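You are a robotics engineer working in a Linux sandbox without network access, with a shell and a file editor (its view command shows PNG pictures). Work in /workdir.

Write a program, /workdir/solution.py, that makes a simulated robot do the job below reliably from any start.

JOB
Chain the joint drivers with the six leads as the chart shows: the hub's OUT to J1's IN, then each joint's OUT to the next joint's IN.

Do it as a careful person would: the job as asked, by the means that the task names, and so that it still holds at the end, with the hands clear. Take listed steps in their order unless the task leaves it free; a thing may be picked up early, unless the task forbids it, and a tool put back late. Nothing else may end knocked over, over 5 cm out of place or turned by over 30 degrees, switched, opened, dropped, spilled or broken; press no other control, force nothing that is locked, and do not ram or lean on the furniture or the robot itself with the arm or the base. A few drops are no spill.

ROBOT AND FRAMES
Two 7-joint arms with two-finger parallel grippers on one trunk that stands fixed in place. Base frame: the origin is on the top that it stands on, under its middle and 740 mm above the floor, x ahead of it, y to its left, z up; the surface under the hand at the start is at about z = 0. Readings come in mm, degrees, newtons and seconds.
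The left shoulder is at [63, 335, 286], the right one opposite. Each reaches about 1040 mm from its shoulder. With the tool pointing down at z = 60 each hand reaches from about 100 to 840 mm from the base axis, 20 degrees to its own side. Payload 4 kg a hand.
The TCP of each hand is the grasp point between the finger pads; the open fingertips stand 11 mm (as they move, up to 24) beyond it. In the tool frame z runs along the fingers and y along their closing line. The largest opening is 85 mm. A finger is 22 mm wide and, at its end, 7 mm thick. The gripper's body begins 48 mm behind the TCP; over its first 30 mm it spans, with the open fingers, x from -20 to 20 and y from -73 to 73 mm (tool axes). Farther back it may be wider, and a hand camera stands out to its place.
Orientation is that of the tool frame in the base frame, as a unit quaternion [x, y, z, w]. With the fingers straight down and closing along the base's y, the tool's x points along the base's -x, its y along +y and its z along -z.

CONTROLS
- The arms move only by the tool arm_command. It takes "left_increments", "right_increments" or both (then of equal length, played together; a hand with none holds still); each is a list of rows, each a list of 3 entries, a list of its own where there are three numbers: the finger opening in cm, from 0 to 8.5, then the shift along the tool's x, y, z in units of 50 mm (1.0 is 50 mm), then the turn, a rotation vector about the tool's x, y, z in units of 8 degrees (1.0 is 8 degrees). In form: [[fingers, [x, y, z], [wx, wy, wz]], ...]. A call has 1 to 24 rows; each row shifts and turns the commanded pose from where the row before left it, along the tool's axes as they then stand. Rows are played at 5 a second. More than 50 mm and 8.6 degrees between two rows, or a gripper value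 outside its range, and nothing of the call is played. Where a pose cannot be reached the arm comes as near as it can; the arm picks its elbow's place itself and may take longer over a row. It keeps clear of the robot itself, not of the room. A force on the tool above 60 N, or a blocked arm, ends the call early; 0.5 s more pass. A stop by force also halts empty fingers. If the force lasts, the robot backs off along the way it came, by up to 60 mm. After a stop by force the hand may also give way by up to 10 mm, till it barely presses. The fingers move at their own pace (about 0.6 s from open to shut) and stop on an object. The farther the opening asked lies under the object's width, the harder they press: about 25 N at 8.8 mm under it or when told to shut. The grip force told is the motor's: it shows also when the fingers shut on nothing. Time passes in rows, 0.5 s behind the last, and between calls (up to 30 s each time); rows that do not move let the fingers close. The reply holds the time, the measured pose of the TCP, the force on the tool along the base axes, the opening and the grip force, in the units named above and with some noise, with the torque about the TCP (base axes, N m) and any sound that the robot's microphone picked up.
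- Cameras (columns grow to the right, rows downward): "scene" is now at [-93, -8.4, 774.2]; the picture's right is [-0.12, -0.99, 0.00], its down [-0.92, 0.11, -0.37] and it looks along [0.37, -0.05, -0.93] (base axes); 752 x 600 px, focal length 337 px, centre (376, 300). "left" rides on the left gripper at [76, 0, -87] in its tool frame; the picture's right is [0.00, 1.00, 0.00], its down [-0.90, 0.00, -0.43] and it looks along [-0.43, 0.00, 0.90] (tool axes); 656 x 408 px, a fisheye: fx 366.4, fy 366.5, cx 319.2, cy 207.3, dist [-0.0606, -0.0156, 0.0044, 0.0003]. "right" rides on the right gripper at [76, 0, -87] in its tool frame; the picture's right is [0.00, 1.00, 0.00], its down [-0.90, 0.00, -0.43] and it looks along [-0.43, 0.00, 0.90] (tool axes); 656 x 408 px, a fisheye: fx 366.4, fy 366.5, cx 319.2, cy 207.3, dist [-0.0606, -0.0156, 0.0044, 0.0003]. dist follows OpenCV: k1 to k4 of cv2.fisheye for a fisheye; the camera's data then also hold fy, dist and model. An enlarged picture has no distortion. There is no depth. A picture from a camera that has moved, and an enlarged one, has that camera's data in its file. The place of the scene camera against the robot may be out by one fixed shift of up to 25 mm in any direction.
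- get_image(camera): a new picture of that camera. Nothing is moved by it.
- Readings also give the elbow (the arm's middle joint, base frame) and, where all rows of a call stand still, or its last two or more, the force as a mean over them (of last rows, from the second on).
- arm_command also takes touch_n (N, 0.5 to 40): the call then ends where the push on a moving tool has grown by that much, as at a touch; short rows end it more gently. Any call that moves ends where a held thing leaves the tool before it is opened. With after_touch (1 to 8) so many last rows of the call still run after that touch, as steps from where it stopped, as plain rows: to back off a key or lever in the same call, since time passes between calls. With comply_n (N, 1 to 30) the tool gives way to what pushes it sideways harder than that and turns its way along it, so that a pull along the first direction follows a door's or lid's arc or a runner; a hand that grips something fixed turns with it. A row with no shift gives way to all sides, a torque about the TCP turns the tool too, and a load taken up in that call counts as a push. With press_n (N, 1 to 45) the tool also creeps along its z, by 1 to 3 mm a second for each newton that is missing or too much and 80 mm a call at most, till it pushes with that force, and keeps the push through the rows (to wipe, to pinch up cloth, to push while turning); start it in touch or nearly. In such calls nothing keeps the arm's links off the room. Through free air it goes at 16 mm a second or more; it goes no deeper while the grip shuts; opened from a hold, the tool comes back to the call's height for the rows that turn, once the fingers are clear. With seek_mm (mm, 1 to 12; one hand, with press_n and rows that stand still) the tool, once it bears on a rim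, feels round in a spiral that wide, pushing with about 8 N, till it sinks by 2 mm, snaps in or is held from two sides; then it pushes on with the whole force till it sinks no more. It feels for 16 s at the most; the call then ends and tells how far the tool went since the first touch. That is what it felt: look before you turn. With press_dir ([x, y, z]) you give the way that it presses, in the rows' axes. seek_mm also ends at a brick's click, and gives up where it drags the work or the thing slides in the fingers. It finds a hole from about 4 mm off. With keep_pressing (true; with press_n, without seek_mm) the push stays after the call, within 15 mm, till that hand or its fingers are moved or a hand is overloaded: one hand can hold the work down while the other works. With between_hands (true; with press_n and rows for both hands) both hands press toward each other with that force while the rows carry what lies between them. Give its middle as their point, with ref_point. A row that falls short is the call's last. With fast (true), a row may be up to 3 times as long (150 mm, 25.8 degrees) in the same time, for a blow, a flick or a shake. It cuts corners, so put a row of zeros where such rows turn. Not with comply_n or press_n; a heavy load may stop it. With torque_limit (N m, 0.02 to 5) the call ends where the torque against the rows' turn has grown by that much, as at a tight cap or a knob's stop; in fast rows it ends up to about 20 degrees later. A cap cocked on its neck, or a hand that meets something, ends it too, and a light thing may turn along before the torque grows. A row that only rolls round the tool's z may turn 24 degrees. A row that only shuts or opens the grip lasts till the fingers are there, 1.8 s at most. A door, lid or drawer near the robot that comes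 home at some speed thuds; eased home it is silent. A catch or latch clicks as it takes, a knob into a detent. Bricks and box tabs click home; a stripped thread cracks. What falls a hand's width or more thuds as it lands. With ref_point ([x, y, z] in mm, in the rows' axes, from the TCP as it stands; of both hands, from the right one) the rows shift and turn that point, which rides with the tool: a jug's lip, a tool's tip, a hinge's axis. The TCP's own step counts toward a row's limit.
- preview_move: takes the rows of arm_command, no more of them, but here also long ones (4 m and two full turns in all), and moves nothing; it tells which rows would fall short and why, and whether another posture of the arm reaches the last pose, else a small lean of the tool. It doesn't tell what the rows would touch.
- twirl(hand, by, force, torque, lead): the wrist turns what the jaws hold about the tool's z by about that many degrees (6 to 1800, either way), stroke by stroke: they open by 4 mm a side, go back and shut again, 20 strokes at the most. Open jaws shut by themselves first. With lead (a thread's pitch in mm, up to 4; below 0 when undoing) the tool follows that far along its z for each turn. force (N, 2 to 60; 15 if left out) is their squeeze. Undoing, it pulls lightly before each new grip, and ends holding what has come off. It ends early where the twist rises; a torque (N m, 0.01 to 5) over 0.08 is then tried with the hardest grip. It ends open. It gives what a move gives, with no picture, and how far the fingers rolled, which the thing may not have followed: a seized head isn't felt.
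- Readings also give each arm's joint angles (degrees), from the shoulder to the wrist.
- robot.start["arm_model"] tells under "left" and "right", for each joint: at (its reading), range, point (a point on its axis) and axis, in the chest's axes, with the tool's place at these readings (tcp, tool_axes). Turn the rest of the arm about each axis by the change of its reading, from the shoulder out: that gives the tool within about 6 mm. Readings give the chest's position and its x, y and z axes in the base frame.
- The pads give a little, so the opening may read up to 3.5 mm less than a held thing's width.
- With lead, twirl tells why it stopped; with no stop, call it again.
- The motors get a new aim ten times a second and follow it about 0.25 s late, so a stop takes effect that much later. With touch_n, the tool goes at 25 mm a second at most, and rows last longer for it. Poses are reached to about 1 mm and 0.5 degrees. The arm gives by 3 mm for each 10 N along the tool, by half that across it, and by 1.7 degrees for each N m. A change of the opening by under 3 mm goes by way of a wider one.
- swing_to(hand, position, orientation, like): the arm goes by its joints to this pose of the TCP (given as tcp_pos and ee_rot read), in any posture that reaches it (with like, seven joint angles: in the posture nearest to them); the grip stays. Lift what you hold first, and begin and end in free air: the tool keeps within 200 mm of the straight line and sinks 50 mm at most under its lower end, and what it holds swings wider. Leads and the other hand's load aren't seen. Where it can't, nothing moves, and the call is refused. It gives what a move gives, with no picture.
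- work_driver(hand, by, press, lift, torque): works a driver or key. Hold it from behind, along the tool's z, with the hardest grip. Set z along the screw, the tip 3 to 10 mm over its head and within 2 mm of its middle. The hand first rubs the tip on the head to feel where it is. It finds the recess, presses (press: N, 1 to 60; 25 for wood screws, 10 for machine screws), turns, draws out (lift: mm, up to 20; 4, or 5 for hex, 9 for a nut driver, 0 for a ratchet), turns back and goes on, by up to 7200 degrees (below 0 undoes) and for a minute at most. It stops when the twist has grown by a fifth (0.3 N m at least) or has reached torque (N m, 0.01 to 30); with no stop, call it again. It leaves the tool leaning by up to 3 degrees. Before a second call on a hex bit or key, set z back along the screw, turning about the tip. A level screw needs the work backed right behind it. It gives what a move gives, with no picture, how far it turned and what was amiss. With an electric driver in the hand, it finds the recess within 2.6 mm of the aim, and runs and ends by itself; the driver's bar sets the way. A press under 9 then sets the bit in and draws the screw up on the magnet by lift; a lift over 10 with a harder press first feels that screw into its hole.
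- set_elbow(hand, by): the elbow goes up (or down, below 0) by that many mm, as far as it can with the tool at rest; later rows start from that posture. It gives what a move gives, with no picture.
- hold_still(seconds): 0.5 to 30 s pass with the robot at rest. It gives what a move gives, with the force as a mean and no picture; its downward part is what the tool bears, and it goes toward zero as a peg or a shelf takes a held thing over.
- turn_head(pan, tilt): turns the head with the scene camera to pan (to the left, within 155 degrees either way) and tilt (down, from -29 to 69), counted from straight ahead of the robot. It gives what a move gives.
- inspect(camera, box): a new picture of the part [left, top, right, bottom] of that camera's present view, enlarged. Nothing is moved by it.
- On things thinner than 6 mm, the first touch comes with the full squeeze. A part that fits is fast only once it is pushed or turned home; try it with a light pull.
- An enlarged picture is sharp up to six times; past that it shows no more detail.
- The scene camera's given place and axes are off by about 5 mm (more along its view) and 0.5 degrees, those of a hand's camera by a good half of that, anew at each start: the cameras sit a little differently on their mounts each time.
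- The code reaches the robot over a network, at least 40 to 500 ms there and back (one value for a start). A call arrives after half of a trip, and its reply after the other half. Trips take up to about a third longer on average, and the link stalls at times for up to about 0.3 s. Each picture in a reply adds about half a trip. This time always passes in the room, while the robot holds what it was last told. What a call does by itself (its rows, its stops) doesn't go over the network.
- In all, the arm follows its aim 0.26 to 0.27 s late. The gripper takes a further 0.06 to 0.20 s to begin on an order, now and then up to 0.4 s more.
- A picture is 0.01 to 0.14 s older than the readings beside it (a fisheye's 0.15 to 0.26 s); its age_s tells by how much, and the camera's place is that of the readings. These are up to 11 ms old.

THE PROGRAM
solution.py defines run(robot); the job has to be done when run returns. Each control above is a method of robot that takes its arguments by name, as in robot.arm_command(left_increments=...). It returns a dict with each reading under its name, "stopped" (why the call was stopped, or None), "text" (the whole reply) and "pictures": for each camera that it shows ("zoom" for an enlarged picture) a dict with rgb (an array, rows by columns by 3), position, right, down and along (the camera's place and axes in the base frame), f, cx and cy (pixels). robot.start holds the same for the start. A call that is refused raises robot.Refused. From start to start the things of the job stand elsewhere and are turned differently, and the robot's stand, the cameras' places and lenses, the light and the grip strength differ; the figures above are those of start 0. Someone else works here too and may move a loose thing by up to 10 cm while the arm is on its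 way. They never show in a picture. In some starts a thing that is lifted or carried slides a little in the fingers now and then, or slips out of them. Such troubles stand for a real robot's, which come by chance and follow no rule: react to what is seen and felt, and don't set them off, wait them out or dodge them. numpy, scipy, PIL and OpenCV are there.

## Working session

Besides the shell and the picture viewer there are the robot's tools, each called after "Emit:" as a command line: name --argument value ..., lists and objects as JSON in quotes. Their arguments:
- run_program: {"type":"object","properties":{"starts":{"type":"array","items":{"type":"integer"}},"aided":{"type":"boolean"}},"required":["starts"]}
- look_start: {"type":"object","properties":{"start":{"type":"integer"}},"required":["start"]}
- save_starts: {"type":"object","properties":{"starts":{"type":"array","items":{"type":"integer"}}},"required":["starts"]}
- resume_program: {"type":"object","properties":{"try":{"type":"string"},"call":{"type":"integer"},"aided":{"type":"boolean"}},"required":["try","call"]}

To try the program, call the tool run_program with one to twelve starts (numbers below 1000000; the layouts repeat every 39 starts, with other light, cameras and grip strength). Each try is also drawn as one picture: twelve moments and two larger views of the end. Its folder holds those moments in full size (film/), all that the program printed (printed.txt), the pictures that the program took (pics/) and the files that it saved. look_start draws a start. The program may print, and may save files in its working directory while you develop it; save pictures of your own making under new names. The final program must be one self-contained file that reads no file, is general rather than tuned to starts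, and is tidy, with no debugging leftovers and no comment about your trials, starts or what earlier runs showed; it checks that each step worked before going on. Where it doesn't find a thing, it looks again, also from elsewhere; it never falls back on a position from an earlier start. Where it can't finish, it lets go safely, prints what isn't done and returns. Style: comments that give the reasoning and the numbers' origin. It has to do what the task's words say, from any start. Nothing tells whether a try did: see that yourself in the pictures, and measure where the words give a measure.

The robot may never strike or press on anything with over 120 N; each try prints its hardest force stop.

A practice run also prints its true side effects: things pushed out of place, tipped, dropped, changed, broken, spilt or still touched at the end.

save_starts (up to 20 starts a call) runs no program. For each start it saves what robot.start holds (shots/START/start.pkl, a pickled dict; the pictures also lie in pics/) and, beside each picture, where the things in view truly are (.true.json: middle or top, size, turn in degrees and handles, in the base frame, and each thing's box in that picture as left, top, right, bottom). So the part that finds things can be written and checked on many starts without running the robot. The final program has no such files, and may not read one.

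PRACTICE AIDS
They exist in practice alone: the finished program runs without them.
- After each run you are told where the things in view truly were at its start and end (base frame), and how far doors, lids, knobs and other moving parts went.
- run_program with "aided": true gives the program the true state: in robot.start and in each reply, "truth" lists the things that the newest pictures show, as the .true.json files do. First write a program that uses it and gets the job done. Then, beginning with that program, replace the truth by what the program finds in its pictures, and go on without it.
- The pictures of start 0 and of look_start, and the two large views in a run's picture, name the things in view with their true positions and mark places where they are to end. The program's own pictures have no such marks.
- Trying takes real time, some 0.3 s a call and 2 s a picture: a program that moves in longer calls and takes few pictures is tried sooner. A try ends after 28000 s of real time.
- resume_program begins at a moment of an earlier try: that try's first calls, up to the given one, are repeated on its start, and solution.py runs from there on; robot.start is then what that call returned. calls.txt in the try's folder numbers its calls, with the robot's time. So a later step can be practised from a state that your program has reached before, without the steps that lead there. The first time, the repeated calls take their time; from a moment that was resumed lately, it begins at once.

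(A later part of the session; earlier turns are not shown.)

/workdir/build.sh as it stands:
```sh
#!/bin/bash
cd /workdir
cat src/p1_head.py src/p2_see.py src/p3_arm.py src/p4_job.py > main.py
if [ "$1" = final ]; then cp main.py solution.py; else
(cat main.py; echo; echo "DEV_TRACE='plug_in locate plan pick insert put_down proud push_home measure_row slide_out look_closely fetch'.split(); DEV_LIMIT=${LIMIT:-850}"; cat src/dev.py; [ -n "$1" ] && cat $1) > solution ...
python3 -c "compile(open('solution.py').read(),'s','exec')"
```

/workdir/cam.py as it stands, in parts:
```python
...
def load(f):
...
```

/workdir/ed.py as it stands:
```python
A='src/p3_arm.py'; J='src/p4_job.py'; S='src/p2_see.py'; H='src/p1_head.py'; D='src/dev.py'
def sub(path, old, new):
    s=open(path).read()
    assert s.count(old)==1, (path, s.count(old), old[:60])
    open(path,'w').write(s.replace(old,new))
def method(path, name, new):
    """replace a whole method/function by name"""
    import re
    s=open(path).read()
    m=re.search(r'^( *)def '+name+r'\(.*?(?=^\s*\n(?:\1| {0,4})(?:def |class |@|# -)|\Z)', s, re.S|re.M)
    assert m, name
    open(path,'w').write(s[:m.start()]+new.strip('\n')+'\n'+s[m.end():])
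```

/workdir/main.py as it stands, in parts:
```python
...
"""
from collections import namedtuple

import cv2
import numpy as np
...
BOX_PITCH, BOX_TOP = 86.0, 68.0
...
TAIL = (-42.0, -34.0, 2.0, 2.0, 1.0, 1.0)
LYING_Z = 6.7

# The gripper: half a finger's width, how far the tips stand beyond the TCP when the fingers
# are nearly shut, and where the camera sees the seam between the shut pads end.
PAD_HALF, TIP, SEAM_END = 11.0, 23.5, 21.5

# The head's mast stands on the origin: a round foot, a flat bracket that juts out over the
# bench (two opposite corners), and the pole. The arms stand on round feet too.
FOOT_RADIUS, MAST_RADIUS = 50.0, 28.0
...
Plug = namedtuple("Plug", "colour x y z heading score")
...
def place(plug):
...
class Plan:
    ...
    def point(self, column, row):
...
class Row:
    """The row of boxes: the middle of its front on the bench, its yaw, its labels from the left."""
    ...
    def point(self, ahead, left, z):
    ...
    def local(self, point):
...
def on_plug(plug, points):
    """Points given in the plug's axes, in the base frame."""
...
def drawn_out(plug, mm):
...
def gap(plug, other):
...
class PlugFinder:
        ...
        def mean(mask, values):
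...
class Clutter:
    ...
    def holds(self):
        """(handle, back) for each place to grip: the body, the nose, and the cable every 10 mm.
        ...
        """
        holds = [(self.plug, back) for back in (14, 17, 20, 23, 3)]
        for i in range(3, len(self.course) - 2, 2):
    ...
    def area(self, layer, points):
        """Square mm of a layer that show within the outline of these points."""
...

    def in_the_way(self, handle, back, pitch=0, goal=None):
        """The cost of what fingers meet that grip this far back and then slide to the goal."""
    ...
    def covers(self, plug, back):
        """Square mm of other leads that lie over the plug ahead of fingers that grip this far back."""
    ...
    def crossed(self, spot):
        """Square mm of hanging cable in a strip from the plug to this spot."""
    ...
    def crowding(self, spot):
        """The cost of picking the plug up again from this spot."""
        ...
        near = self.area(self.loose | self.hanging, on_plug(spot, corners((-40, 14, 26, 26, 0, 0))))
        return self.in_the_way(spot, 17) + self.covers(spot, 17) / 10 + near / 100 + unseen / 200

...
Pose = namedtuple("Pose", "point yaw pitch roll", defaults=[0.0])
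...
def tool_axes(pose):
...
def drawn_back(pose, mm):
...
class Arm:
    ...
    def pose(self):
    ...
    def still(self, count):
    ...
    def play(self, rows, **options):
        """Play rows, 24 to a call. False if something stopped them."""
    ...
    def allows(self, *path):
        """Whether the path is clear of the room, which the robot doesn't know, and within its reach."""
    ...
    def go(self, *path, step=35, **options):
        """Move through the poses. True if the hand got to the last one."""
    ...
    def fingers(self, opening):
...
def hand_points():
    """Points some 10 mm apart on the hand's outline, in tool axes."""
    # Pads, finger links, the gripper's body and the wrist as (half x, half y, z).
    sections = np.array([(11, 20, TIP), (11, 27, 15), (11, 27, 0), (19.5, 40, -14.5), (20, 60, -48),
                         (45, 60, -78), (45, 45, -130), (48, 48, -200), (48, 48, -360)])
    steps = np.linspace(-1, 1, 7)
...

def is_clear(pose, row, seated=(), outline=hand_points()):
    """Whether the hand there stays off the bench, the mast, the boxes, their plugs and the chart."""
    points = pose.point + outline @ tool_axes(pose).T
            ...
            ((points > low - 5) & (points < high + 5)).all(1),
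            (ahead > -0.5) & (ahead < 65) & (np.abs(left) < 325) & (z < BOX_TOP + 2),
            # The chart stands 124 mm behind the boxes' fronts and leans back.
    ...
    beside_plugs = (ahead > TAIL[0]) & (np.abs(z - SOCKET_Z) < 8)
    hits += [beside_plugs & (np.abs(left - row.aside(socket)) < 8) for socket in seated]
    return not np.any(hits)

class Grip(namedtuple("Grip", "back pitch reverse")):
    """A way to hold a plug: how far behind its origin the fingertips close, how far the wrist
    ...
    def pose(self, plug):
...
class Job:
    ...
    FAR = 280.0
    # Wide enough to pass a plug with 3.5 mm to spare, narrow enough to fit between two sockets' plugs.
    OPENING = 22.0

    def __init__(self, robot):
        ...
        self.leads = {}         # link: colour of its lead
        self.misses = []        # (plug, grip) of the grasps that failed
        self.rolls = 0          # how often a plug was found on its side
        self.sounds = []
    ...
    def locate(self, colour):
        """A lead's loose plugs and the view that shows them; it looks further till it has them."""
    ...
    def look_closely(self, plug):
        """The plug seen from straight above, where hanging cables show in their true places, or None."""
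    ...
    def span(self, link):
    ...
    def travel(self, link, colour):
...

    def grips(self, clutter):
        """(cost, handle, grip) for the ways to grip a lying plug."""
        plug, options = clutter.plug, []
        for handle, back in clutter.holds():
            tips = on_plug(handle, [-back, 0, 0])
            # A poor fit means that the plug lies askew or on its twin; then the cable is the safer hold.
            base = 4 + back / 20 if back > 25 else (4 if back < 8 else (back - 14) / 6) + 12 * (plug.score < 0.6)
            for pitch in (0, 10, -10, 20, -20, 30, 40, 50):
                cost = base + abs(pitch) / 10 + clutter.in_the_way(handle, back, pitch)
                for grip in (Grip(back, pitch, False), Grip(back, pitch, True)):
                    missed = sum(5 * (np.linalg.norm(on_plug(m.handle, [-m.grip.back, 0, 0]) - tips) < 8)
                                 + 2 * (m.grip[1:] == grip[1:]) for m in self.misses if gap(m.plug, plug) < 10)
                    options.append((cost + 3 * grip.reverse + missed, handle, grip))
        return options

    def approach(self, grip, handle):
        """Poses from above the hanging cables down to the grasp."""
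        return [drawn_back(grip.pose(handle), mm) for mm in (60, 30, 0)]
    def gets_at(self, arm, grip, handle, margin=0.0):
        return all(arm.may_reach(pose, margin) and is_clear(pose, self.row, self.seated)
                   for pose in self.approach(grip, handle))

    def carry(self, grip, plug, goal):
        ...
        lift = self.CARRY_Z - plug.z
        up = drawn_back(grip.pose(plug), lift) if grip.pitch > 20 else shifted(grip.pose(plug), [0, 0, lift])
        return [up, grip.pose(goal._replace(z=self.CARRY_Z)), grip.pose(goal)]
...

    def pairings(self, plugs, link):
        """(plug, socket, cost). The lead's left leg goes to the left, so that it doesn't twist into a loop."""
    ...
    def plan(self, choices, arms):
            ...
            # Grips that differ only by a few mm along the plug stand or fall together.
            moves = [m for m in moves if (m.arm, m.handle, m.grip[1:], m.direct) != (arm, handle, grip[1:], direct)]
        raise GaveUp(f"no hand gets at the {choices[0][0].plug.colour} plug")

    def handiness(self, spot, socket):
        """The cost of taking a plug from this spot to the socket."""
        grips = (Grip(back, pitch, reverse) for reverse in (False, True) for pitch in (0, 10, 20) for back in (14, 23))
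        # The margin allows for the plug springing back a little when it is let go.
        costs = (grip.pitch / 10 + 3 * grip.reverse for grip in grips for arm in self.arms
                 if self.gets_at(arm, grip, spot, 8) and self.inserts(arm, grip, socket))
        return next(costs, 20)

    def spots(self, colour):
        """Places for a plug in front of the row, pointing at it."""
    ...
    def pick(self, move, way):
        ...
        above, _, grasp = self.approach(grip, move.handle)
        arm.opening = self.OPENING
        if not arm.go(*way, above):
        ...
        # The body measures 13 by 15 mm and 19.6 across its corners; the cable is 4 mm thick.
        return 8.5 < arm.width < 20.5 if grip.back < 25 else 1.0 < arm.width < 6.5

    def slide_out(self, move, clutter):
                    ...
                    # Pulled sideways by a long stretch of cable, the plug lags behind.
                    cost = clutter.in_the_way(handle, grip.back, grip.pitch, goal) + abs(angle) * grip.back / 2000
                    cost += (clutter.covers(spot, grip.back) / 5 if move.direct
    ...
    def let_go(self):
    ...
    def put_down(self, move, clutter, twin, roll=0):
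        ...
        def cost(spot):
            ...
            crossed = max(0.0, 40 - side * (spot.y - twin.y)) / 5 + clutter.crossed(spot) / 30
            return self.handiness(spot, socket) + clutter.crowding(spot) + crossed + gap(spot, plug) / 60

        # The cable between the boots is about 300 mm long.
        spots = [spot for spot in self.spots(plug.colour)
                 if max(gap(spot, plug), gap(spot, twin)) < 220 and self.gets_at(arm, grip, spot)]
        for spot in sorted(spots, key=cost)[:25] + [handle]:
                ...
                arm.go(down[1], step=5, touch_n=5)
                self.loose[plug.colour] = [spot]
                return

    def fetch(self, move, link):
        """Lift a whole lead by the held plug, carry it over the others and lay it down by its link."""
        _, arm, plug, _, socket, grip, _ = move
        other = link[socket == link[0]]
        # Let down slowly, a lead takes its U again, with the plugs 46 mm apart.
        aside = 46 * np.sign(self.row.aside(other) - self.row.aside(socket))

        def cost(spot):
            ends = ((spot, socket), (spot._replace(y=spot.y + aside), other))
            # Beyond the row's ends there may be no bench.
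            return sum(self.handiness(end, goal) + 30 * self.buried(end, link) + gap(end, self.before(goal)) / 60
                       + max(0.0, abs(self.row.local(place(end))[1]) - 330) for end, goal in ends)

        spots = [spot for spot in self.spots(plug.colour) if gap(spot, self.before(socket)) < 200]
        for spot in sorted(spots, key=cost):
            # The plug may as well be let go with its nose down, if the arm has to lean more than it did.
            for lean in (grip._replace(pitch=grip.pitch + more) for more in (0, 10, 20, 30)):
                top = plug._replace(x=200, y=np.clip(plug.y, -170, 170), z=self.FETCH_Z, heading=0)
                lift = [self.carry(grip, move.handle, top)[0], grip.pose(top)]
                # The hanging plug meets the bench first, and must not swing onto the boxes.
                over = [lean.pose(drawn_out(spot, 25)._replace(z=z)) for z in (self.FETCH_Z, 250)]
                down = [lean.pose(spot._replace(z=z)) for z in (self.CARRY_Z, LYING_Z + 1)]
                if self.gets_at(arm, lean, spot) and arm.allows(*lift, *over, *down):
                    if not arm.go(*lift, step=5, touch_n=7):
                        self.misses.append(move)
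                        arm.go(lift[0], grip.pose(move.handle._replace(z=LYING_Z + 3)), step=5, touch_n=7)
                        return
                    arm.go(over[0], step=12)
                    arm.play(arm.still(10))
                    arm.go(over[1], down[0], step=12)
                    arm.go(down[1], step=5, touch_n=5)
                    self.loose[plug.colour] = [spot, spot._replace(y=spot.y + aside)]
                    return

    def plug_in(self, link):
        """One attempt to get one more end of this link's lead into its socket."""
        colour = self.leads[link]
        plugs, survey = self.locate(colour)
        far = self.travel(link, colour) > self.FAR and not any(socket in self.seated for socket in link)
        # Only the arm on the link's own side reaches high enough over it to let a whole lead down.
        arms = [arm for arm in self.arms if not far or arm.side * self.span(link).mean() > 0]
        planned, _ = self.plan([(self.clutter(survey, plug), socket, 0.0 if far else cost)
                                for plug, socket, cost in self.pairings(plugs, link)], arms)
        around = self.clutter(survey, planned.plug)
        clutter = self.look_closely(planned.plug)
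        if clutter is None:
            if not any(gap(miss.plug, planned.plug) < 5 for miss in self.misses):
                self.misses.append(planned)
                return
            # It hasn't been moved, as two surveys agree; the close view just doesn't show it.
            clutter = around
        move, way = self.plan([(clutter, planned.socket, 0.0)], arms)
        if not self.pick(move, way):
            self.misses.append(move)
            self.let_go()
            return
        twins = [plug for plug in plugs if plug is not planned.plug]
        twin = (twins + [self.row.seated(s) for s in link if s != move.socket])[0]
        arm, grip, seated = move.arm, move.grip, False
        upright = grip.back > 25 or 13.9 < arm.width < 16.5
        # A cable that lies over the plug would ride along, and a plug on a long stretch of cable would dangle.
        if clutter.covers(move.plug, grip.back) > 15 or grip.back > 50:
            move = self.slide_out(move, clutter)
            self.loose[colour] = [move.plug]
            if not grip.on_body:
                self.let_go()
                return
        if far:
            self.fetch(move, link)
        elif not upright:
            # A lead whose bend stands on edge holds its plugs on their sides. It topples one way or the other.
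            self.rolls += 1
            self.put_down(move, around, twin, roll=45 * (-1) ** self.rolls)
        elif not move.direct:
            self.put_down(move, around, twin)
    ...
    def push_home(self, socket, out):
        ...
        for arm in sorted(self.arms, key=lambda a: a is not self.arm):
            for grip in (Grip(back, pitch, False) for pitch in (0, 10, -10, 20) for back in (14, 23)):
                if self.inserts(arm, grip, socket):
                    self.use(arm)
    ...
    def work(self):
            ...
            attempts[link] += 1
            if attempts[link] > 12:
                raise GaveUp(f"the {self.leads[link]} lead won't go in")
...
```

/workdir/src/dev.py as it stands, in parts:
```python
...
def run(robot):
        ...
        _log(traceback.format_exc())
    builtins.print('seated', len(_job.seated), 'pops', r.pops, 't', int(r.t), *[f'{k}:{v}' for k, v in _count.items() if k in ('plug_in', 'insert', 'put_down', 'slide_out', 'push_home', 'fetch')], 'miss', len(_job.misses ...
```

View /workdir/tmp/m.png

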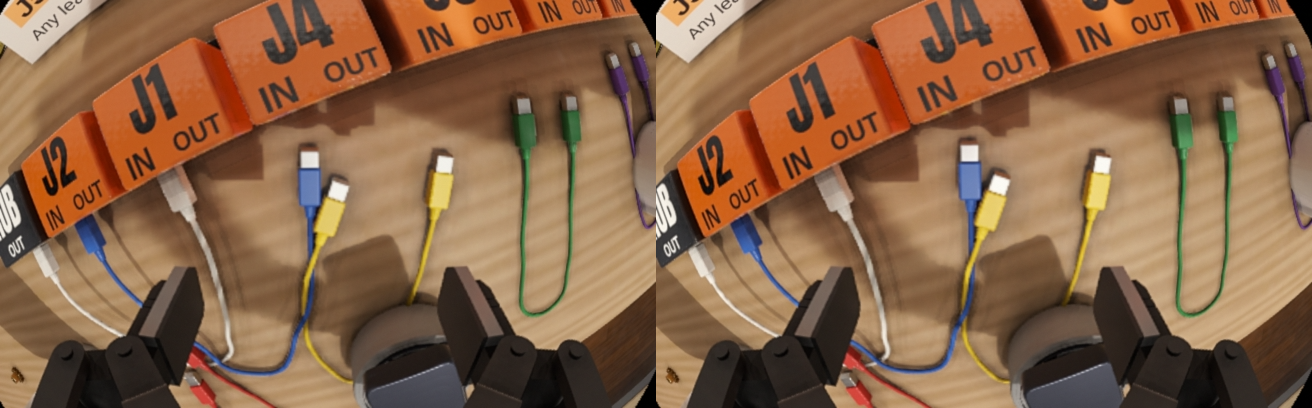

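```bash
cd /workdir && cp -r src bak/src_016 && python3 - <<'EOF'
from ed import *
method(A,'may_reach','''
    def may_reach(self, pose, margin=0.0):
        """A first sieve, by what the robot's previews allow.

        The elbow's range leaves 250 to 731 mm from shoulder to wrist, and the wrist bends back by 117 degrees
        at most. The camera has to stay 100 mm from the other arm's first axis, and the gripper and wrist 117 mm.
        """
        axes = tool_axes(pose)
        outward = pose.point - self.wrist_length * axes[:, 2] - self.shoulder
        length = np.linalg.norm(outward)
        parts = pose.point + np.array([(54, 0, -122), (0, 0, -106), (0, 0, -250)]) @ axes.T
        room = np.linalg.norm((parts - self.shoulder * (1, -1, 1))[:, :2], axis=1) - (100, 117, 117)
        return (250 + margin < length < 731 - margin and room.min() > margin
                and outward @ axes[:, 2] / length > np.cos(np.radians(117 - margin / 2)))
''')
EOF
./build.sh; cat > tmp/t_far.py <<'EOF'
import pickle,sys
sys.path.insert(0,'.')
from main import *
st=pickle.load(open('shots/0/start.pkl','rb'))
class R: start=st
for face,m in ((268,-60),(268,-110),(218,-60),(218,-110),(218,-10),(268,-10)):
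    job=Job(R); job.row=Row((face,m),0,"HUB J2 J1 J4 J3 J6 J5".split())
    print('face',face,'m',m)
    for s in (('J5','OUT'),('J5','IN'),('J6','IN'),('HUB','OUT'),('J1','OUT'),('J4','IN')):
        print('  ',s,[a.hand[0]+':'+' '.join(f'{p}{"R" if r else ""}' for r in (0,1) for p in (-20,-10,0,10,20,30,40) if any(job.inserts(a,Grip(b,p,bool(r)),s) for b in (14,23))) for a in job.arms])
EOF
python3 tmp/t_far.py
```

```text
face 268 m -60
   ('J5', 'OUT') ['r:', 'l:0 10 -10R 0R 10R']
   ('J5', 'IN') ['r:', 'l:-10 0 10 -10R 0R 10R']
   ('J6', 'IN') ['r:10 10R', 'l:-20 -10 0 10 -20R -10R 0R 10R']
   ('HUB', 'OUT') ['r:-20 -10 0 10 -20R -10R 0R 10R', 'l:10 10R']
   ('J1', 'OUT') ['r:-20 -10 0 10 -20R -10R 0R 10R', 'l:-20 -10 0 10 -20R -10R 0R 10R']
   ('J4', 'IN') ['r:-20 -10 0 10 -20R -10R 0R 10R', 'l:-20 -10 0 10 -20R -10R 0R 10R']
face 268 m -110
   ('J5', 'OUT') ['r:', 'l:']
   ('J5', 'IN') ['r:', 'l:0 10 -10R 0R 10R']
   ('J6', 'IN') ['r:', 'l:-10 0 10 -10R 0R 10R']
   ('HUB', 'OUT') ['r:-20 -10 0 10 -20R -10R 0R 10R', 'l:0 10 0R 10R']
   ('J1', 'OUT') ['r:-20 -10 0 10 -20R -10R 0R 10R', 'l:-20 -10 0 10 -20R -10R 0R 10R']
   ('J4', 'IN') ['r:-20 -10 0 10 -20R -10R 0R 10R', 'l:-20 -10 0 10 -20R -10R 0R 10R']
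face 218 m -60
   ('J5', 'OUT') ['r:', 'l:10R']
   ('J5', 'IN') ['r:', 'l:0R 10R']
   ('J6', 'IN') ['r:', 'l:-20 -10 0 10 -20R -10R 0R 10R']
   ('HUB', 'OUT') ['r:-20 -10 0 10 -20R -10R 0R 10R', 'l:']
   ('J1', 'OUT') ['r:-10 0 10 -10R 0R 10R', 'l:-10 0 10 -10R 0R 10R']
   ('J4', 'IN') ['r:-10 0 10 -10R 0R 10R', 'l:-10 0 10 -10R 0R 10R']
face 218 m -110
   ('J5', 'OUT') ['r:', 'l:']
   ('J5', 'IN') ['r:', 'l:10R']
   ('J6', 'IN') ['r:', 'l:10 0R 10R']
   ('HUB', 'OUT') ['r:-20 -10 0 10 -20R -10R 0R 10R', 'l:10 10R']
   ('J1', 'OUT') ['r:-10 0 10 -10R 0R 10R', 'l:-10 0 10 -10R 0R 10R']
   ('J4', 'IN') ['r:-20 -10 0 10 -20R -10R 0R 10R', 'l:-20 -10 0 10 -20R -10R 0R 10R']
face 218 m -10
   ('J5', 'OUT') ['r:', 'l:10 0R 10R']
   ('J5', 'IN') ['r:', 'l:0 10 0R 10R']
   ('J6', 'IN') ['r:10 10R', 'l:-20 -10 0 10 -20R -10R 0R 10R']
   ('HUB', 'OUT') ['r:0 10 0R 10R', 'l:']
   ('J1', 'OUT') ['r:-10 0 10 -10R 0R 10R', 'l:-10 0 10 -10R 0R 10R']
   ('J4', 'IN') ['r:-10 0 10 -10R 0R 10R', 'l:-10 0 10 -10R 0R 10R']
face 268 m -10
   ('J5', 'OUT') ['r:', 'l:-10 0 10 -10R 0R 10R']
   ('J5', 'IN') ['r:', 'l:-20 -10 0 10 -20R -10R 0R 10R']
   ('J6', 'IN') ['r:0 10 0R 10R', 'l:-20 -10 0 10 -20R -10R 0R 10R']
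   ('HUB', 'OUT') ['r:-20 -10 0 10 -20R -10R 0R 10R', 'l:']
   ('J1', 'OUT') ['r:-20 -10 0 10 -20R -10R 0R 10R', 'l:-20 -10 0 10 -20R -10R 0R 10R']
   ('J4', 'IN') ['r:-20 -10 0 10 -20R -10R 0R 10R', 'l:-20 -10 0 10 -20R -10R 0R 10R']
```

```bash
cd /workdir && python3 - <<'EOF'
from ed import *
method(A,'may_reach','''
    def may_reach(self, pose, margin=0.0):
        """A first sieve, by what the robot's previews allow.

        The elbow's range leaves 250 to 731 mm from shoulder to wrist. The camera has to stay
        100 mm from the other arm's first axis, the gripper and the wrist 117 mm.
        """
        wrist, *parts = pose.point + np.array(
            [(0, 0, -self.wrist_length), (54, 0, -122), (0, 0, -106), (0, 0, -250)]) @ tool_axes(pose).T
        room = np.linalg.norm((parts - self.shoulder * (1, -1, 1))[:, :2], axis=1) - (100, 117, 117)
        return 250 + margin < np.linalg.norm(wrist - self.shoulder) < 731 - margin and room.min() > margin
''')
EOF
./build.sh; sed -i 's/for p in (-20,-10,0,10,20,30,40)/for p in (-20,-15,-10,-5,0,5,10,15,20,25,30,40)/; s/,(.J1.,.OUT.),(.J4.,.IN.)):/):/' tmp/t_far.py; python3 tmp/t_far.py; cat tmp/lay.py | head -30
```

```text
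face 268 m -60
   ('J5', 'OUT') ['r:', 'l:-5 0 5 10 -10R -5R 0R 5R 10R']
   ('J5', 'IN') ['r:', 'l:-10 -5 0 5 10 -10R -5R 0R 5R 10R']
   ('J6', 'IN') ['r:10 10R', 'l:-20 -15 -10 -5 0 5 10 -20R -15R -10R -5R 0R 5R 10R']
   ('HUB', 'OUT') ['r:-20 -15 -10 -5 0 5 10 -20R -15R -10R -5R 0R 5R 10R', 'l:5 10 5R 10R']
face 268 m -110
   ('J5', 'OUT') ['r:', 'l:']
   ('J5', 'IN') ['r:', 'l:-5 0 5 10 -10R -5R 0R 5R 10R']
   ('J6', 'IN') ['r:', 'l:-15 -10 -5 0 5 10 -15R -10R -5R 0R 5R 10R']
   ('HUB', 'OUT') ['r:-20 -15 -10 -5 0 5 10 -20R -15R -10R -5R 0R 5R 10R', 'l:-5 0 5 10 -5R 0R 5R 10R']
face 218 m -60
   ('J5', 'OUT') ['r:', 'l:5R 10R']
   ('J5', 'IN') ['r:', 'l:0R 5R 10R']
   ('J6', 'IN') ['r:', 'l:-20 -15 -10 -5 0 5 10 -20R -15R -10R -5R 0R 5R 10R']
   ('HUB', 'OUT') ['r:-20 -15 -10 -5 0 5 10 -20R -15R -10R -5R 0R 5R 10R', 'l:']
face 218 m -110
   ('J5', 'OUT') ['r:', 'l:']
   ('J5', 'IN') ['r:', 'l:5R 10R']
   ('J6', 'IN') ['r:', 'l:5 10 -5R 0R 5R 10R']
   ('HUB', 'OUT') ['r:-20 -15 -10 -5 0 5 10 -20R -15R -10R -5R 0R 5R 10R', 'l:5 10 5R 10R']
face 218 m -10
   ('J5', 'OUT') ['r:', 'l:10 0R 5R 10R']
   ('J5', 'IN') ['r:', 'l:-5 0 5 10 -5R 0R 5R 10R']
   ('J6', 'IN') ['r:10 10R', 'l:-20 -15 -10 -5 0 5 10 -20R -15R -10R -5R 0R 5R 10R']
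   ('HUB', 'OUT') ['r:-5 0 5 10 -5R 0R 5R 10R', 'l:']
face 268 m -10
   ('J5', 'OUT') ['r:', 'l:-10 -5 0 5 10 -10R -5R 0R 5R 10R']
   ('J5', 'IN') ['r:10 10R', 'l:-20 -15 -10 -5 0 5 10 -20R -15R -10R -5R 0R 5R 10R']
   ('J6', 'IN') ['r:0 5 10 0R 5R 10R', 'l:-20 -15 -10 -5 0 5 10 -20R -15R -10R -5R 0R 5R 10R']
   ('HUB', 'OUT') ['r:-20 -15 -10 -5 0 5 10 -20R -15R -10R -5R 0R 5R 10R', 'l:10 10R']
import sys,pickle,numpy as np,cv2
sys.path.insert(0,'.')
from main import *
ims=[]
for s in range(39):
    st=pickle.load(open(f'shots/{s}/start.pkl','rb'))
    pic=Picture(st['pictures']['scene'])
    row=read_row(pic)
    if row is None: print(s,'none'); mid=np.array([268,-60,0])
    else: mid=row.middle
    plan=Plan(pic,(130,mid[1],5),(330,820),2.1)
    im=plan.rgb.astype(np.uint8)[:,:,::-1].copy()
    cv2.putText(im,f'{s} {mid[0]:.0f},{mid[1]:.0f}',(3,14),0,0.5,(0,0,0),2);cv2.putText(im,f'{s} {mid[0]:.0f},{mid[1]:.0f}',(3,14),0,0.5,(0,255,0),1)
    ims.append(im)
ims.append(ims[0]*0)
cv2.imwrite('tmp/m.png',np.vstack([np.hstack(ims[i:i+4]) for i in range(0,40,4)]))
```

```bash
cd /workdir && python3 - <<'EOF'
from ed import *
import re
# ---- arm
sub(A,'''(11, 27, 15), (11, 27, 0), (19.5, 40, -14.5), (20, 60, -48),
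                         (45, 60, -78),''','''(11, 27, 15), (11, 27, -9), (19.5, 40, -14.5), (20, 60, -48),
                         (45, 60, -78),''')
sub(A,'''def is_clear(pose, row, seated=(), outline=hand_points()):
    """Whether the hand there stays off the bench, the mast, the boxes, their plugs and the chart."""''',
'''def is_clear(pose, row, seated=(), opening=OPENING, outline=hand_points()):
    """Whether the hand there stays off the bench, the mast, the boxes, their plugs and the chart."""''')
sub(A,'''(np.abs(left - row.aside(socket)) < 8) for socket in seated]''','''(np.abs(left - row.aside(socket)) < 8 + (opening - OPENING) / 2) for socket in seated]''')
s=open(A).read()
s=s[:s.index('class Grip(')]+'''class Grip(namedtuple("Grip", "back pitch reverse wide", defaults=[False])):
    """A way to hold a plug: how far behind its origin the fingertips close, how far the wrist leans
    toward its nose, whether the hand's camera is ahead of the fingers, and whether these come wide open."""

    @property
    def on_body(self):
        return 8 < self.back < 25

    @property
    def on_cable(self):
        return self.back > 25

    @property
    def opening(self):
        # A plug's place is known to about 3 mm, so the narrow opening is for where there is no more room.
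        return (11.0 if self.on_cable else OPENING) + 10 * self.wide

    @property
    def awkwardness(self):
        return abs(self.pitch) / 10 + 3 * self.reverse + 1.5 * (not self.wide) + self.on_body * (self.back - 14) / 6

    def pose(self, plug):
        # Upright tips stop 5 mm over the bench and so pass over a 4 mm cable that lies there.
        # A leaning pad dips with one corner; the cable itself needs lower tips.
        height = max(1.5 if self.on_cable else 5.0, 2.0 + PAD_HALF * np.sin(np.radians(abs(self.pitch))))
        if self.back == REAR and 10 < self.pitch < 25:
            # Held this high, the plug can go home while the leaning fingers' links pass over the box's edge.
            height = 0.45 * self.pitch
        tips = on_plug(plug, [-self.back, 0.0, height - LYING_Z])
        pose = Pose(tips, plug.heading + 180, -self.pitch) if self.reverse else Pose(tips, plug.heading, self.pitch)
        return drawn_back(pose, TIP)


# The grips that may suit a socket, the easiest first.
PUSHING_GRIPS = sorted((Grip(back, pitch, reverse) for back in (14, 17, REAR) for pitch in (0, 10, -10, 15, 22)
                        for reverse in (False, True)), key=lambda grip: grip.awkwardness)


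'''
open(A,'w').write(s)
sub(H,'''PAD_HALF, TIP, SEAM_END = 11.0, 23.5, 21.5
''','''PAD_HALF, TIP, SEAM_END = 11.0, 23.5, 21.5
# Wide enough to pass a plug with 3.5 mm to spare, narrow enough to fit between two sockets' plugs.
OPENING = 22.0
''')
sub(H,'''LYING_Z = 6.7
''','''LYING_Z, REAR = 6.7, 24
''')
# ---- see
sub(S,'''for back in (14, 17, 20, 23, 3)]''','''for back in (14, 17, 20, REAR, 3, -12)]''')
method(S,'in_the_way','''
    def in_the_way(self, handle, grip, goal=None):
        """The cost of what the fingers meet as they come down for this grip and then slide to the goal."""
        def space(half_width, top):
            lean = np.tan(np.radians(grip.pitch))
            box = [(x - grip.back + lean * z, y, z - LYING_Z)
                   for x in (-13, 13) for y in (-half_width, half_width) for z in (4, top)]
            return np.vstack([on_plug(end, box) for end in (handle, goal or handle)])

        # On the body the tips pass over loose cables beside it; on the cable they would pinch them.
        inner = grip.opening / 2
        return (min(self.area(self.hanging, space(inner + 5, 42)), 80) / 2.5
                + self.area(self.loose, space(inner + 4 if grip.on_cable else 7, 12)) / 8
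                + self.area(self.plugs, space(inner + 9, 12)) / 5)
''')
sub(S,'self.in_the_way(spot, 17)','self.in_the_way(spot, Grip(17, 0, False))')
# ---- job
sub(J,'''    # Wide enough to pass a plug with 3.5 mm to spare, narrow enough to fit between two sockets' plugs.
    OPENING = 22.0
''','')
s=open(J).read().replace('self.OPENING','OPENING'); open(J,'w').write(s)
sub(J,'''        self.misses = []        # (plug, grip) of the grasps that failed
''','''        self.tried = []         # the moves so far, so that one which changed nothing isn't repeated
        self.laid = []          # likewise the spots on which plugs were laid down
''')
method(J,'grips','''
    def grips(self, clutter):
        """(cost, handle, grip) for the ways to grip a lying plug."""
        plug, options = clutter.plug, []
        vain = [move for move in self.tried if gap(move.plug, plug) < 10]
        for handle, back in clutter.holds():
            tips = on_plug(handle, [-back, 0, 0])
            # A poor fit means that the plug lies askew or on its twin; then the cable is the safer hold.
            base = 4 + back / 20 if back > REAR else 4 * (back < 8) + 12 * (plug.score < 0.6)
            base += sum(5 * (np.linalg.norm(on_plug(m.handle, [-m.grip.back, 0, 0]) - tips) < 12) for m in vain)
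            for pitch, wide in product((0, 10, -10, 15, 22, -20, 30, 40, 50), (True, False)):
                cost = base + clutter.in_the_way(handle, Grip(back, pitch, False, wide))
                for grip in (Grip(back, pitch, False, wide), Grip(back, pitch, True, wide)):
                    again = sum(2 * (m.grip[1:3] == grip[1:3]) + (m.grip.wide == wide) for m in vain)
                    options.append((cost + grip.awkwardness + again, handle, grip))
        return options
''')
sub(H,'from collections import namedtuple\n','from collections import namedtuple\nfrom itertools import product\n')
sub(J,'is_clear(pose, self.row, self.seated)\n','is_clear(pose, self.row, self.seated, grip.opening)\n')
sub(J,'if grip.pitch > 20 else','if grip.pitch > 25 else')
method(J,'pairings','''
    def pairings(self, plugs, link, far):
        """(plug, socket, cost). The lead's left leg goes to the left, so that it doesn't twist into a loop."""
        sockets = sorted((s for s in link if s not in self.seated), key=self.row.aside)
        if len(plugs) < len(sockets):
            sockets = [min(sockets, key=lambda s: abs(self.row.seated(s).y - plugs[0].y))]
        if len(plugs) == 1:
            return [(plugs[0], sockets[0], 0.0)]
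        # The legs are compared half way to the bend, since the plugs themselves may lie crossed.
        plugs = sorted(plugs, key=lambda p: drawn_out(p, 85).y)
        # The first plug has to draw away from its twin, or it pushes that one ahead of it and ends up over it.
        spreads = [outward * (self.row.seated(socket).y - twin.y)
                   for twin, socket, outward in zip(plugs[::-1], sockets, (-1, 1))]
        return [(plug, socket, 12.0 * (spread < 0) if far else np.clip(90 - spread, 0, 120) / 2)
                for plug, socket, spread in zip(plugs, sockets, spreads)]
''')
sub(J,'''(m.arm, m.handle, m.grip[1:], m.direct) != (arm, handle, grip[1:], direct)]''','''(m.arm, m.handle, m.grip[1:3], m.direct) != (arm, handle, grip[1:3], direct)]''')
method(J,'handiness','''
    def handiness(self, spot, socket):
        """The cost of taking a plug from this spot to the socket."""
        if socket not in self.pushes:
            self.pushes[socket] = [(arm, grip) for grip in PUSHING_GRIPS for arm in self.arms
                                   if self.inserts(arm, grip, socket)]
        # The margin allows for the plug springing back a little when it is let go.
        return next((grip.awkwardness for arm, grip in self.pushes[socket] if self.gets_at(arm, grip, spot, 12)), 25)
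''')
sub(J,'''        self.rolls = 0 ''','''        self.pushes = {}        # socket: the arms and grips that suit it
        self.rolls = 0 ''')
method(J,'spots','''
    def spots(self, colour, anchor=None):
        """Places for a plug in front of the row. If its twin is plugged in, the cable turns it away from that."""
        points = [self.row.point(ahead, left, LYING_Z) for ahead in range(-35, -136, -20) for left in range(-320, 321, 16)]
        return [Plug(colour, x, y, z, self.row.yaw + (np.clip((y - anchor.y) / 4, -40, 40) if anchor else 0), 0.0)
                for x, y, z in points]
''')
sub(J,'''        arm.opening = OPENING
        if not arm.go(*way, above):''','''        arm.opening = grip.opening
        if not arm.go(*way, above):''')
sub(J,'''return 8.5 < arm.width < 20.5 if grip.back < 25 else 1.0 < arm.width < 6.5''','''return 1.0 < arm.width < 6.5 if grip.on_cable else 8.0 < arm.width < 20.5''')
sub(J,'clutter.in_the_way(handle, grip.back, grip.pitch, goal)','clutter.in_the_way(handle, grip._replace(wide=False), goal)')
sub(J,'''        arm.fingers(OPENING)
        goal =''','''        arm.fingers(max(arm.opening, OPENING))
        goal =''')
sub(J,'''            return self.handiness(spot, socket) + clutter.crowding(spot) + crossed + gap(spot, plug) / 60
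''','''            again = sum(5 * (gap(spot, other) < 25) for other in self.laid if other.colour == plug.colour)
            return self.handiness(spot, socket) + clutter.crowding(spot) + crossed + again + gap(spot, plug) / 60
''')
sub(J,'''        spots = [spot for spot in self.spots(plug.colour)
''','''        spots = [spot for spot in self.spots(plug.colour, twin if twin.z > 20 else None)
''')
sub(J,'''                self.loose[plug.colour] = [spot]
                return
''','''                self.loose[plug.colour] = [spot]
                self.laid.append(spot)
                return
''')
method(J,'fetch','''
    def fetch(self, move, link):
        """Lift a whole lead by the held plug, carry it over the others and let it down by its link.

        If the move is direct, the plug itself stays in the air, and the move from there on is returned.
        """
        _, arm, plug, handle, socket, grip, direct = move
        other = link[socket == link[0]]
        # Let down slowly, a lead takes its U again, with the plugs 46 mm apart.
        aside = 46 * np.sign(self.row.aside(other) - self.row.aside(socket))

        def cost(spot):
            total = 0.0
            for end, goal in [(spot._replace(y=spot.y + aside), other)] + [(spot, socket)] * (not direct):
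                ahead, left, _ = self.row.local(place(end))
                # Fingers need 50 mm beside a seated plug, and other leads' loops begin 100 mm from the boxes.
                # Beyond the row's ends there may be no bench.
                total += (sum(max(0.0, 50 - abs(left - self.row.aside(s))) for s in self.seated)
                          + max(0.0, -55 - ahead) / 4 + max(0.0, abs(left) - 330)
                          + self.handiness(end, goal) + gap(end, self.before(goal)) / 60)
            return total

        spots = [spot for spot in self.spots(plug.colour) if gap(spot, self.before(socket)) < 200]
        top = plug._replace(x=200, y=np.clip(plug.y, -170, 170), z=self.FETCH_Z, heading=0)
        lift = [self.carry(grip, handle, top)[0], grip.pose(top)]
        for spot in sorted(spots, key=cost)[:30]:
            # The hanging plug meets the bench first, and must not swing onto the boxes.
            over = [grip.pose(drawn_out(spot, 25)._replace(z=z)) for z in (self.FETCH_Z, 250)]
            low = self.before(socket)._replace(y=spot.y, z=self.CARRY_Z)
            # A plug that is only let go may as well hang its nose, if the arm has to lean more than it did.
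            leans = [grip._replace(pitch=grip.pitch + more) for more in (0, 10, 20, 30)]
            endings = [[grip.pose(low)]] if direct else [
                [lean.pose(spot._replace(z=z)) for z in (self.CARRY_Z, LYING_Z + 1)]
                for lean in leans if self.gets_at(arm, lean, spot)]
            for down in endings:
                if not arm.allows(*lift, *over, *down):
                    continue
                if not arm.go(*lift, step=5, touch_n=7):
                    arm.go(lift[0], grip.pose(handle._replace(z=LYING_Z + 3)), step=5, touch_n=7)
                    return None
                self.loose[plug.colour] = [spot, spot._replace(y=spot.y + aside)]
                arm.go(over[0], step=12)
                arm.play(arm.still(10))
                arm.go(over[1], down[0], step=12)
                if direct:
                    return move._replace(plug=low._replace(colour=plug.colour), handle=low)
                arm.go(down[1], step=5, touch_n=5)
                return None
        return None
''')
method(J,'plug_in','''
    def plug_in(self, link):
        """One attempt to get one more end of this link's lead into its socket."""
        colour = self.leads[link]
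        plugs, survey = self.locate(colour)
        far = self.travel(link, colour) > self.FAR and not any(socket in self.seated for socket in link)
        # Only the arm on the link's own side reaches high enough over it to let a whole lead down.
        arms = [arm for arm in self.arms if not far or arm.side * self.span(link).mean() > 0]
        planned, _ = self.plan([(self.clutter(survey, plug), socket, cost)
                                for plug, socket, cost in self.pairings(plugs, link, far)], arms)
        around = self.clutter(survey, planned.plug)
        clutter = self.look_closely(planned.plug)
        if clutter is None:
            if not any(gap(move.plug, planned.plug) < 5 for move in self.tried):
                self.tried.append(planned)
                return
            # It hasn't been moved, as two surveys agree; the close view just doesn't show it.
            clutter = around
        move, way = self.plan([(clutter, planned.socket, 0.0)], arms)
        self.tried.append(move)
        twins = [plug for plug in plugs if plug is not planned.plug]
        twin = (twins + [self.row.seated(s) for s in link if s != move.socket])[0]
        seated = self.pick(move, way) and self.deliver(move, link, far, twin, clutter, around)
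        self.let_go()
        if seated:
            self.seated[move.socket] = colour
            self.check([move.socket])

    def deliver(self, move, link, far, twin, clutter, around):
        """Take the plug that has just been gripped to its socket, or else to a handier place. True if it is in."""
        arm, grip, colour = move.arm, move.grip, move.plug.colour
        upright = not grip.on_body or 13.9 < arm.width < 16.5
        # A cable that lies over the plug would ride along, and a plug on a long stretch of cable would dangle.
        if clutter.covers(move.plug, grip.back) > 15 or grip.back > 50:
            move = self.slide_out(move, clutter)
            self.loose[colour] = [move.plug]
            if not grip.on_body:
                return False
        if far:
            move = self.fetch(move._replace(direct=move.direct and upright), link)
            if move is None:
                return False
        elif not upright:
            # A lead whose bend stands on edge holds its plugs on their sides. It topples one way or the other.
            self.rolls += 1
            self.put_down(move, around, twin, roll=45 * (-1) ** self.rolls)
            return False
        elif not move.direct:
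            self.put_down(move, around, twin)
            return False
        if self.take_to_socket(move):
            return True
        if arm.width > 1.0:
            here = self.before(move.socket)._replace(colour=colour)
            self.put_down(move._replace(plug=here, handle=here), around, self.loose[colour][-1] if far else twin)
        return False
''')
sub(J,'''            for grip in (Grip(back, pitch, False) for pitch in (0, 10, -10, 20) for back in (14, 23)):
''','''            for grip in PUSHING_GRIPS:
''')
sub(J,'attempts[link] > 12','attempts[link] > 16')
sub(D,", 'miss', len(_job.misses)",", 'tried', len(_job.tried)")
EOF
grep -n "misses" src/*.py; ./build.sh; python3 tmp/t_far.py 2>&1 | tail -3; sed -i 's/for b in (14,23)/for b in (14,24)/; s/15,20,25/15,22,25/' tmp/t_far.py; python3 tmp/t_far.py | grep -v HUB
```

```text
   ('J5', 'IN') ['r:10 10R', 'l:-20 -15 -10 -5 0 5 10 -20R -15R -10R -5R 0R 5R 10R']
   ('J6', 'IN') ['r:0 5 10 0R 5R 10R', 'l:-20 -15 -10 -5 0 5 10 -20R -15R -10R -5R 0R 5R 10R']
   ('HUB', 'OUT') ['r:-20 -15 -10 -5 0 5 10 -20R -15R -10R -5R 0R 5R 10R', 'l:10 10R']
face 268 m -60
   ('J5', 'OUT') ['r:15 15R', 'l:-5 0 5 10 15 -10R -5R 0R 5R 10R 15R']
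   ('J5', 'IN') ['r:15 15R', 'l:-10 -5 0 5 10 15 -10R -5R 0R 5R 10R 15R']
   ('J6', 'IN') ['r:10 15 10R 15R', 'l:-20 -15 -10 -5 0 5 10 15 -20R -15R -10R -5R 0R 5R 10R 15R']
face 268 m -110
   ('J5', 'OUT') ['r:15 15R', 'l:']
   ('J5', 'IN') ['r:15 15R', 'l:-5 0 5 10 -10R -5R 0R 5R 10R']
   ('J6', 'IN') ['r:15 15R', 'l:-15 -10 -5 0 5 10 15 -15R -10R -5R 0R 5R 10R 15R']
face 218 m -60
   ('J5', 'OUT') ['r:', 'l:15 0R 5R 10R 15R']
   ('J5', 'IN') ['r:', 'l:15 0R 5R 10R 15R']
   ('J6', 'IN') ['r:', 'l:-20 -15 -10 -5 0 5 10 15 -20R -15R -10R -5R 0R 5R 10R 15R']
face 218 m -110
   ('J5', 'OUT') ['r:', 'l:']
   ('J5', 'IN') ['r:', 'l:15 0R 5R 10R 15R']
   ('J6', 'IN') ['r:', 'l:5 10 15 -5R 0R 5R 10R 15R']
face 218 m -10
   ('J5', 'OUT') ['r:', 'l:15 0R 5R 10R 15R']
   ('J5', 'IN') ['r:', 'l:-5 0 5 10 15 -5R 0R 5R 10R 15R']
   ('J6', 'IN') ['r:10 15 10R 15R', 'l:-20 -15 -10 -5 0 5 10 15 -20R -15R -10R -5R 0R 5R 10R 15R']
face 268 m -10
   ('J5', 'OUT') ['r:15 15R', 'l:-10 -5 0 5 10 15 -10R -5R 0R 5R 10R 15R']
   ('J5', 'IN') ['r:15 15R', 'l:-20 -15 -10 -5 0 5 10 15 -20R -15R -10R -5R 0R 5R 10R 15R']
   ('J6', 'IN') ['r:0 5 10 15 0R 5R 10R 15R', 'l:-20 -15 -10 -5 0 5 10 15 -20R -15R -10R -5R 0R 5R 10R 15R']
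```

```bash
cd /workdir && python3 - <<'EOF'
from ed import *
sub(A,'(z < BOX_TOP + 2)','(z < BOX_TOP + 1)')
sub(J,'''            for grip in PUSHING_GRIPS:
                if self.inserts(arm, grip, socket):''','''            for grip in PUSHING_GRIPS:
                if self.inserts(arm, grip, socket):''')
EOF
./build.sh; python3 tmp/t_far.py | grep -A1 face; grep -n "truly\|box" shots/21/pics/*scene*.true.json | head -3; python3 - <<'EOF'
import json,glob
for f in glob.glob('/workdir/shots/21/**/*scene*.true.json',recursive=True):
    d=json.load(open(f)); print(json.dumps(d)[:1500])
EOF
```

```text
face 268 m -60
   ('J5', 'OUT') ['r:15 22 15R 22R', 'l:-5 0 5 10 15 -10R -5R 0R 5R 10R 15R']
--
face 268 m -110
   ('J5', 'OUT') ['r:15 22 15R 22R', 'l:']
--
face 218 m -60
   ('J5', 'OUT') ['r:', 'l:15 22 0R 5R 10R 15R 22R']
--
face 218 m -110
   ('J5', 'OUT') ['r:22 22R', 'l:']
--
face 218 m -10
   ('J5', 'OUT') ['r:22 22R', 'l:15 22 0R 5R 10R 15R 22R']
--
face 268 m -10
   ('J5', 'OUT') ['r:15 22 15R 22R', 'l:-10 -5 0 5 10 15 22 -10R -5R 0R 5R 10R 15R 22R']
1:{"time_s": 0.0, "things": [{"name": "red lead", "centre": [62.0, 138.0, 3.0], "corners": [[-2.0, 111.0, 2.0], [16.0, 83.0, 2.0], [145.0, 166.0, 7.0], [114.0, 208.0, 7.0]], "top_z": 7.0, "box": [285, 356, 337, 412]}, {"name": "red plug", "centre": [132.0, 221.0, 7.0], "size": [15.0, 13.0, 48.0], "yaw": -54.0, "tilt": 90, "foot_top_z": [0.0, 13.0], "box": [273, 355, 286, 370]}, {"name": "red plug", "centre": [162.0, 179.0, 7.0], "size": [15.0, 13.0, 48.0], "yaw": -54.0, "tilt": 90, "foot_top_z": [0.0, 13.0], "box": [289, 342, 303, 356]}, {"name": "white lead", "centre": [-19.0, 47.0, 3.0], "corners": [[-82.0, 29.0, 2.0], [62.0, 15.0, 7.0], [66.0, 67.0, 7.0], [-80.0, 71.0, 2.0]], "top_z": 7.0, "box": [339, 381, 347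, 448]}, {"name": "white plug", "centre": [88.0, 65.0, 7.0], "size": [15.0, 13.0, 48.0], "yaw": -95.0, "tilt": 90, "foot_top_z": [0.0, 13.0], "box": [337, 362, 344, 381]}, {"name": "white plug", "centre": [84.0, 14.0, 7.0], "size": [15.0, 13.0, 48.0], "yaw": -95.0, "tilt": 90, "foot_top_z": [0.0, 13.0]}, {"name": "blue lead", "centre": [34.0, -111.0, 4.0], "corners": [[-32.0, -131.0, 4.0], [-9.0, -165.0, 6.0], [118.0, -84.0, 7.0], [89.0, -44.0, 7.0]], "top_z": 7.0, "box": [383, 354, 438, 412]}, {"name": "blue plug", "centre": [106.0, -31.0, 7.0], "size": [15.0, 13.0, 48.0], "yaw": -53.0, "tilt": 90, "foot_top_z": [0.0, 13.0], "box": [370, 352, 384, 368]}, {"name": "blue plug", "centre": [136.0, -73.0, 7.0], "size": [15.0, 13.0, 48.0], "yaw": -58.0, "tilt": 90, "foot_top_z": [0.0, 13.0], "box": [384, 340, 398, 355]}, {"name": "yellow lead", "centre": [66.0, -163.0, 4.0], "corners": [[0.0, -146.0, 4.0], [2.0, -185.0, 2.0], [146.0, -186.0, 7.0], [151.0, -138.0, 7.0]], "top_z": 7.0, "box": [414, 339, 445, 400]}, {"name": "yellow plug", "centre": [173.0, -137.0, 7.0], "size": [15.0, 13.0, 48.0], "yaw": -86.0, "tilt": 90, "foot_top_z": [0.0, 13.0], "box": [409, 323, 417, 340]}, {"name": "yellow plug", "centre": [168.0, -186.0, 7.0], "size": [15.0, 13.0, 48.0], "yaw": -91.0, "tilt": 90, "foot_top_z": [0.0, 13.0], "box": [427, 323, 435, 340]}, {"name": "green lead", "centre": [60.0, -249.0, 3.0], "corners": [[-4.0, -265.0, 2.0], [139.0, -280.0, 7.0], [147.0, -232.0, 7.0], [0.0, -224.0, 2.0]], "top_z": 7.0, "box": [449, 337, 478, 398]}, {"name": "green plug", "centre": [168.0, -233.0, 7.0], "size": [15.0, 13.0, 48.0], "yaw": -93.0, "tilt": 90, "foot_top_z": [0.0, 13.0], "box": [444, 321, 452, 338]}, {"name": "green plug", "centre": [161.0, -284.0, 7.0], "size": [15.0, 13.0, 48.0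], "yaw": -98.0, "tilt": 90, "foot_top_z": [0.0, 13.0], "box": [463, 321, 470, 338]}, {"name": "purple lead", "centre": [60.0, -397.0, 3.0], "corners": [[-7.0, -407.0, 2.0], [139.0, -436.0, 7.0], [147.0, -385.0, 7.0], [-3.0, -371.0, 2.0]], "top_z": 7.0, "box": [512, 366, 534, 390]}]}
{"time_s": 0.0, "things": [{"name": "red lead", "centre": [62.0, 138.0, 3.0], "corners": [[-2.0, 111.0, 2.0], [16.0, 83.0, 2.0], [145.0, 166.0, 7.0], [114.0, 208.0, 7.0]], "top_z": 7.0, "box": [285, 356, 337, 412]}, {"name": "red plug", "centre": [132.0, 221.0, 7.0], "size": [15.0, 13.0, 48.0], "yaw": -54.0, "tilt": 90, "foot_top_z": [0.0, 13.0], "box": [273, 355, 286, 370]}, {"name": "red plug", "centre": [162.0, 179.0, 7.0], "size": [15.0, 13.0, 48.0], "yaw": -54.0, "tilt": 90, "foot_top_z": [0.0, 13.0], "box": [289, 342, 303, 356]}, {"name": "white lead", "centre": [-19.0, 47.0, 3.0], "corners": [[-82.0, 29.0, 2.0], [62.0, 15.0, 7.0], [66.0, 67.0, 7.0], [-80.0, 71.0, 2.0]], "top_z": 7.0, "box": [339, 381, 347, 448]}, {"name": "white plug", "centre": [88.0, 65.0, 7.0], "size": [15.0, 13.0, 48.0], "yaw": -95.0, "tilt": 90, "foot_top_z": [0.0, 13.0], "box": [337, 362, 344, 381]}, {"name": "white plug", "centre": [84.0, 14.0, 7.0], "size": [15.0, 13.0, 48.0], "yaw": -95.0, "tilt": 90, "foot_top_z": [0.0, 13.0]}, {"name": "blue lead", "centre": [34.0, -111.0, 4.0], "corners": [[-32.0, -131.0, 4.0], [-9.0, -165.0, 6.0], [118.0, -84.0, 7.0], [89.0, -44.0, 7.0]], "top_z": 7.0, "box": [383, 354, 438, 412]}, {"name": "blue plug", "centre": [106.0, -31.0, 7.0], "size": [15.0, 13.0, 48.0], "yaw": -53.0, "tilt": 90, "foot_top_z": [0.0, 13.0], "box": [370, 352, 384, 368]}, {"name": "blue plug", "centre": [136.0, -73.0, 7.0], "size": [15.0, 13.0, 48.0], "yaw": -58.0, "tilt": 90, "foot_to
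```

```bash
cd /workdir && LIMIT=1250 ./build.sh
```

```text
(no output)
```

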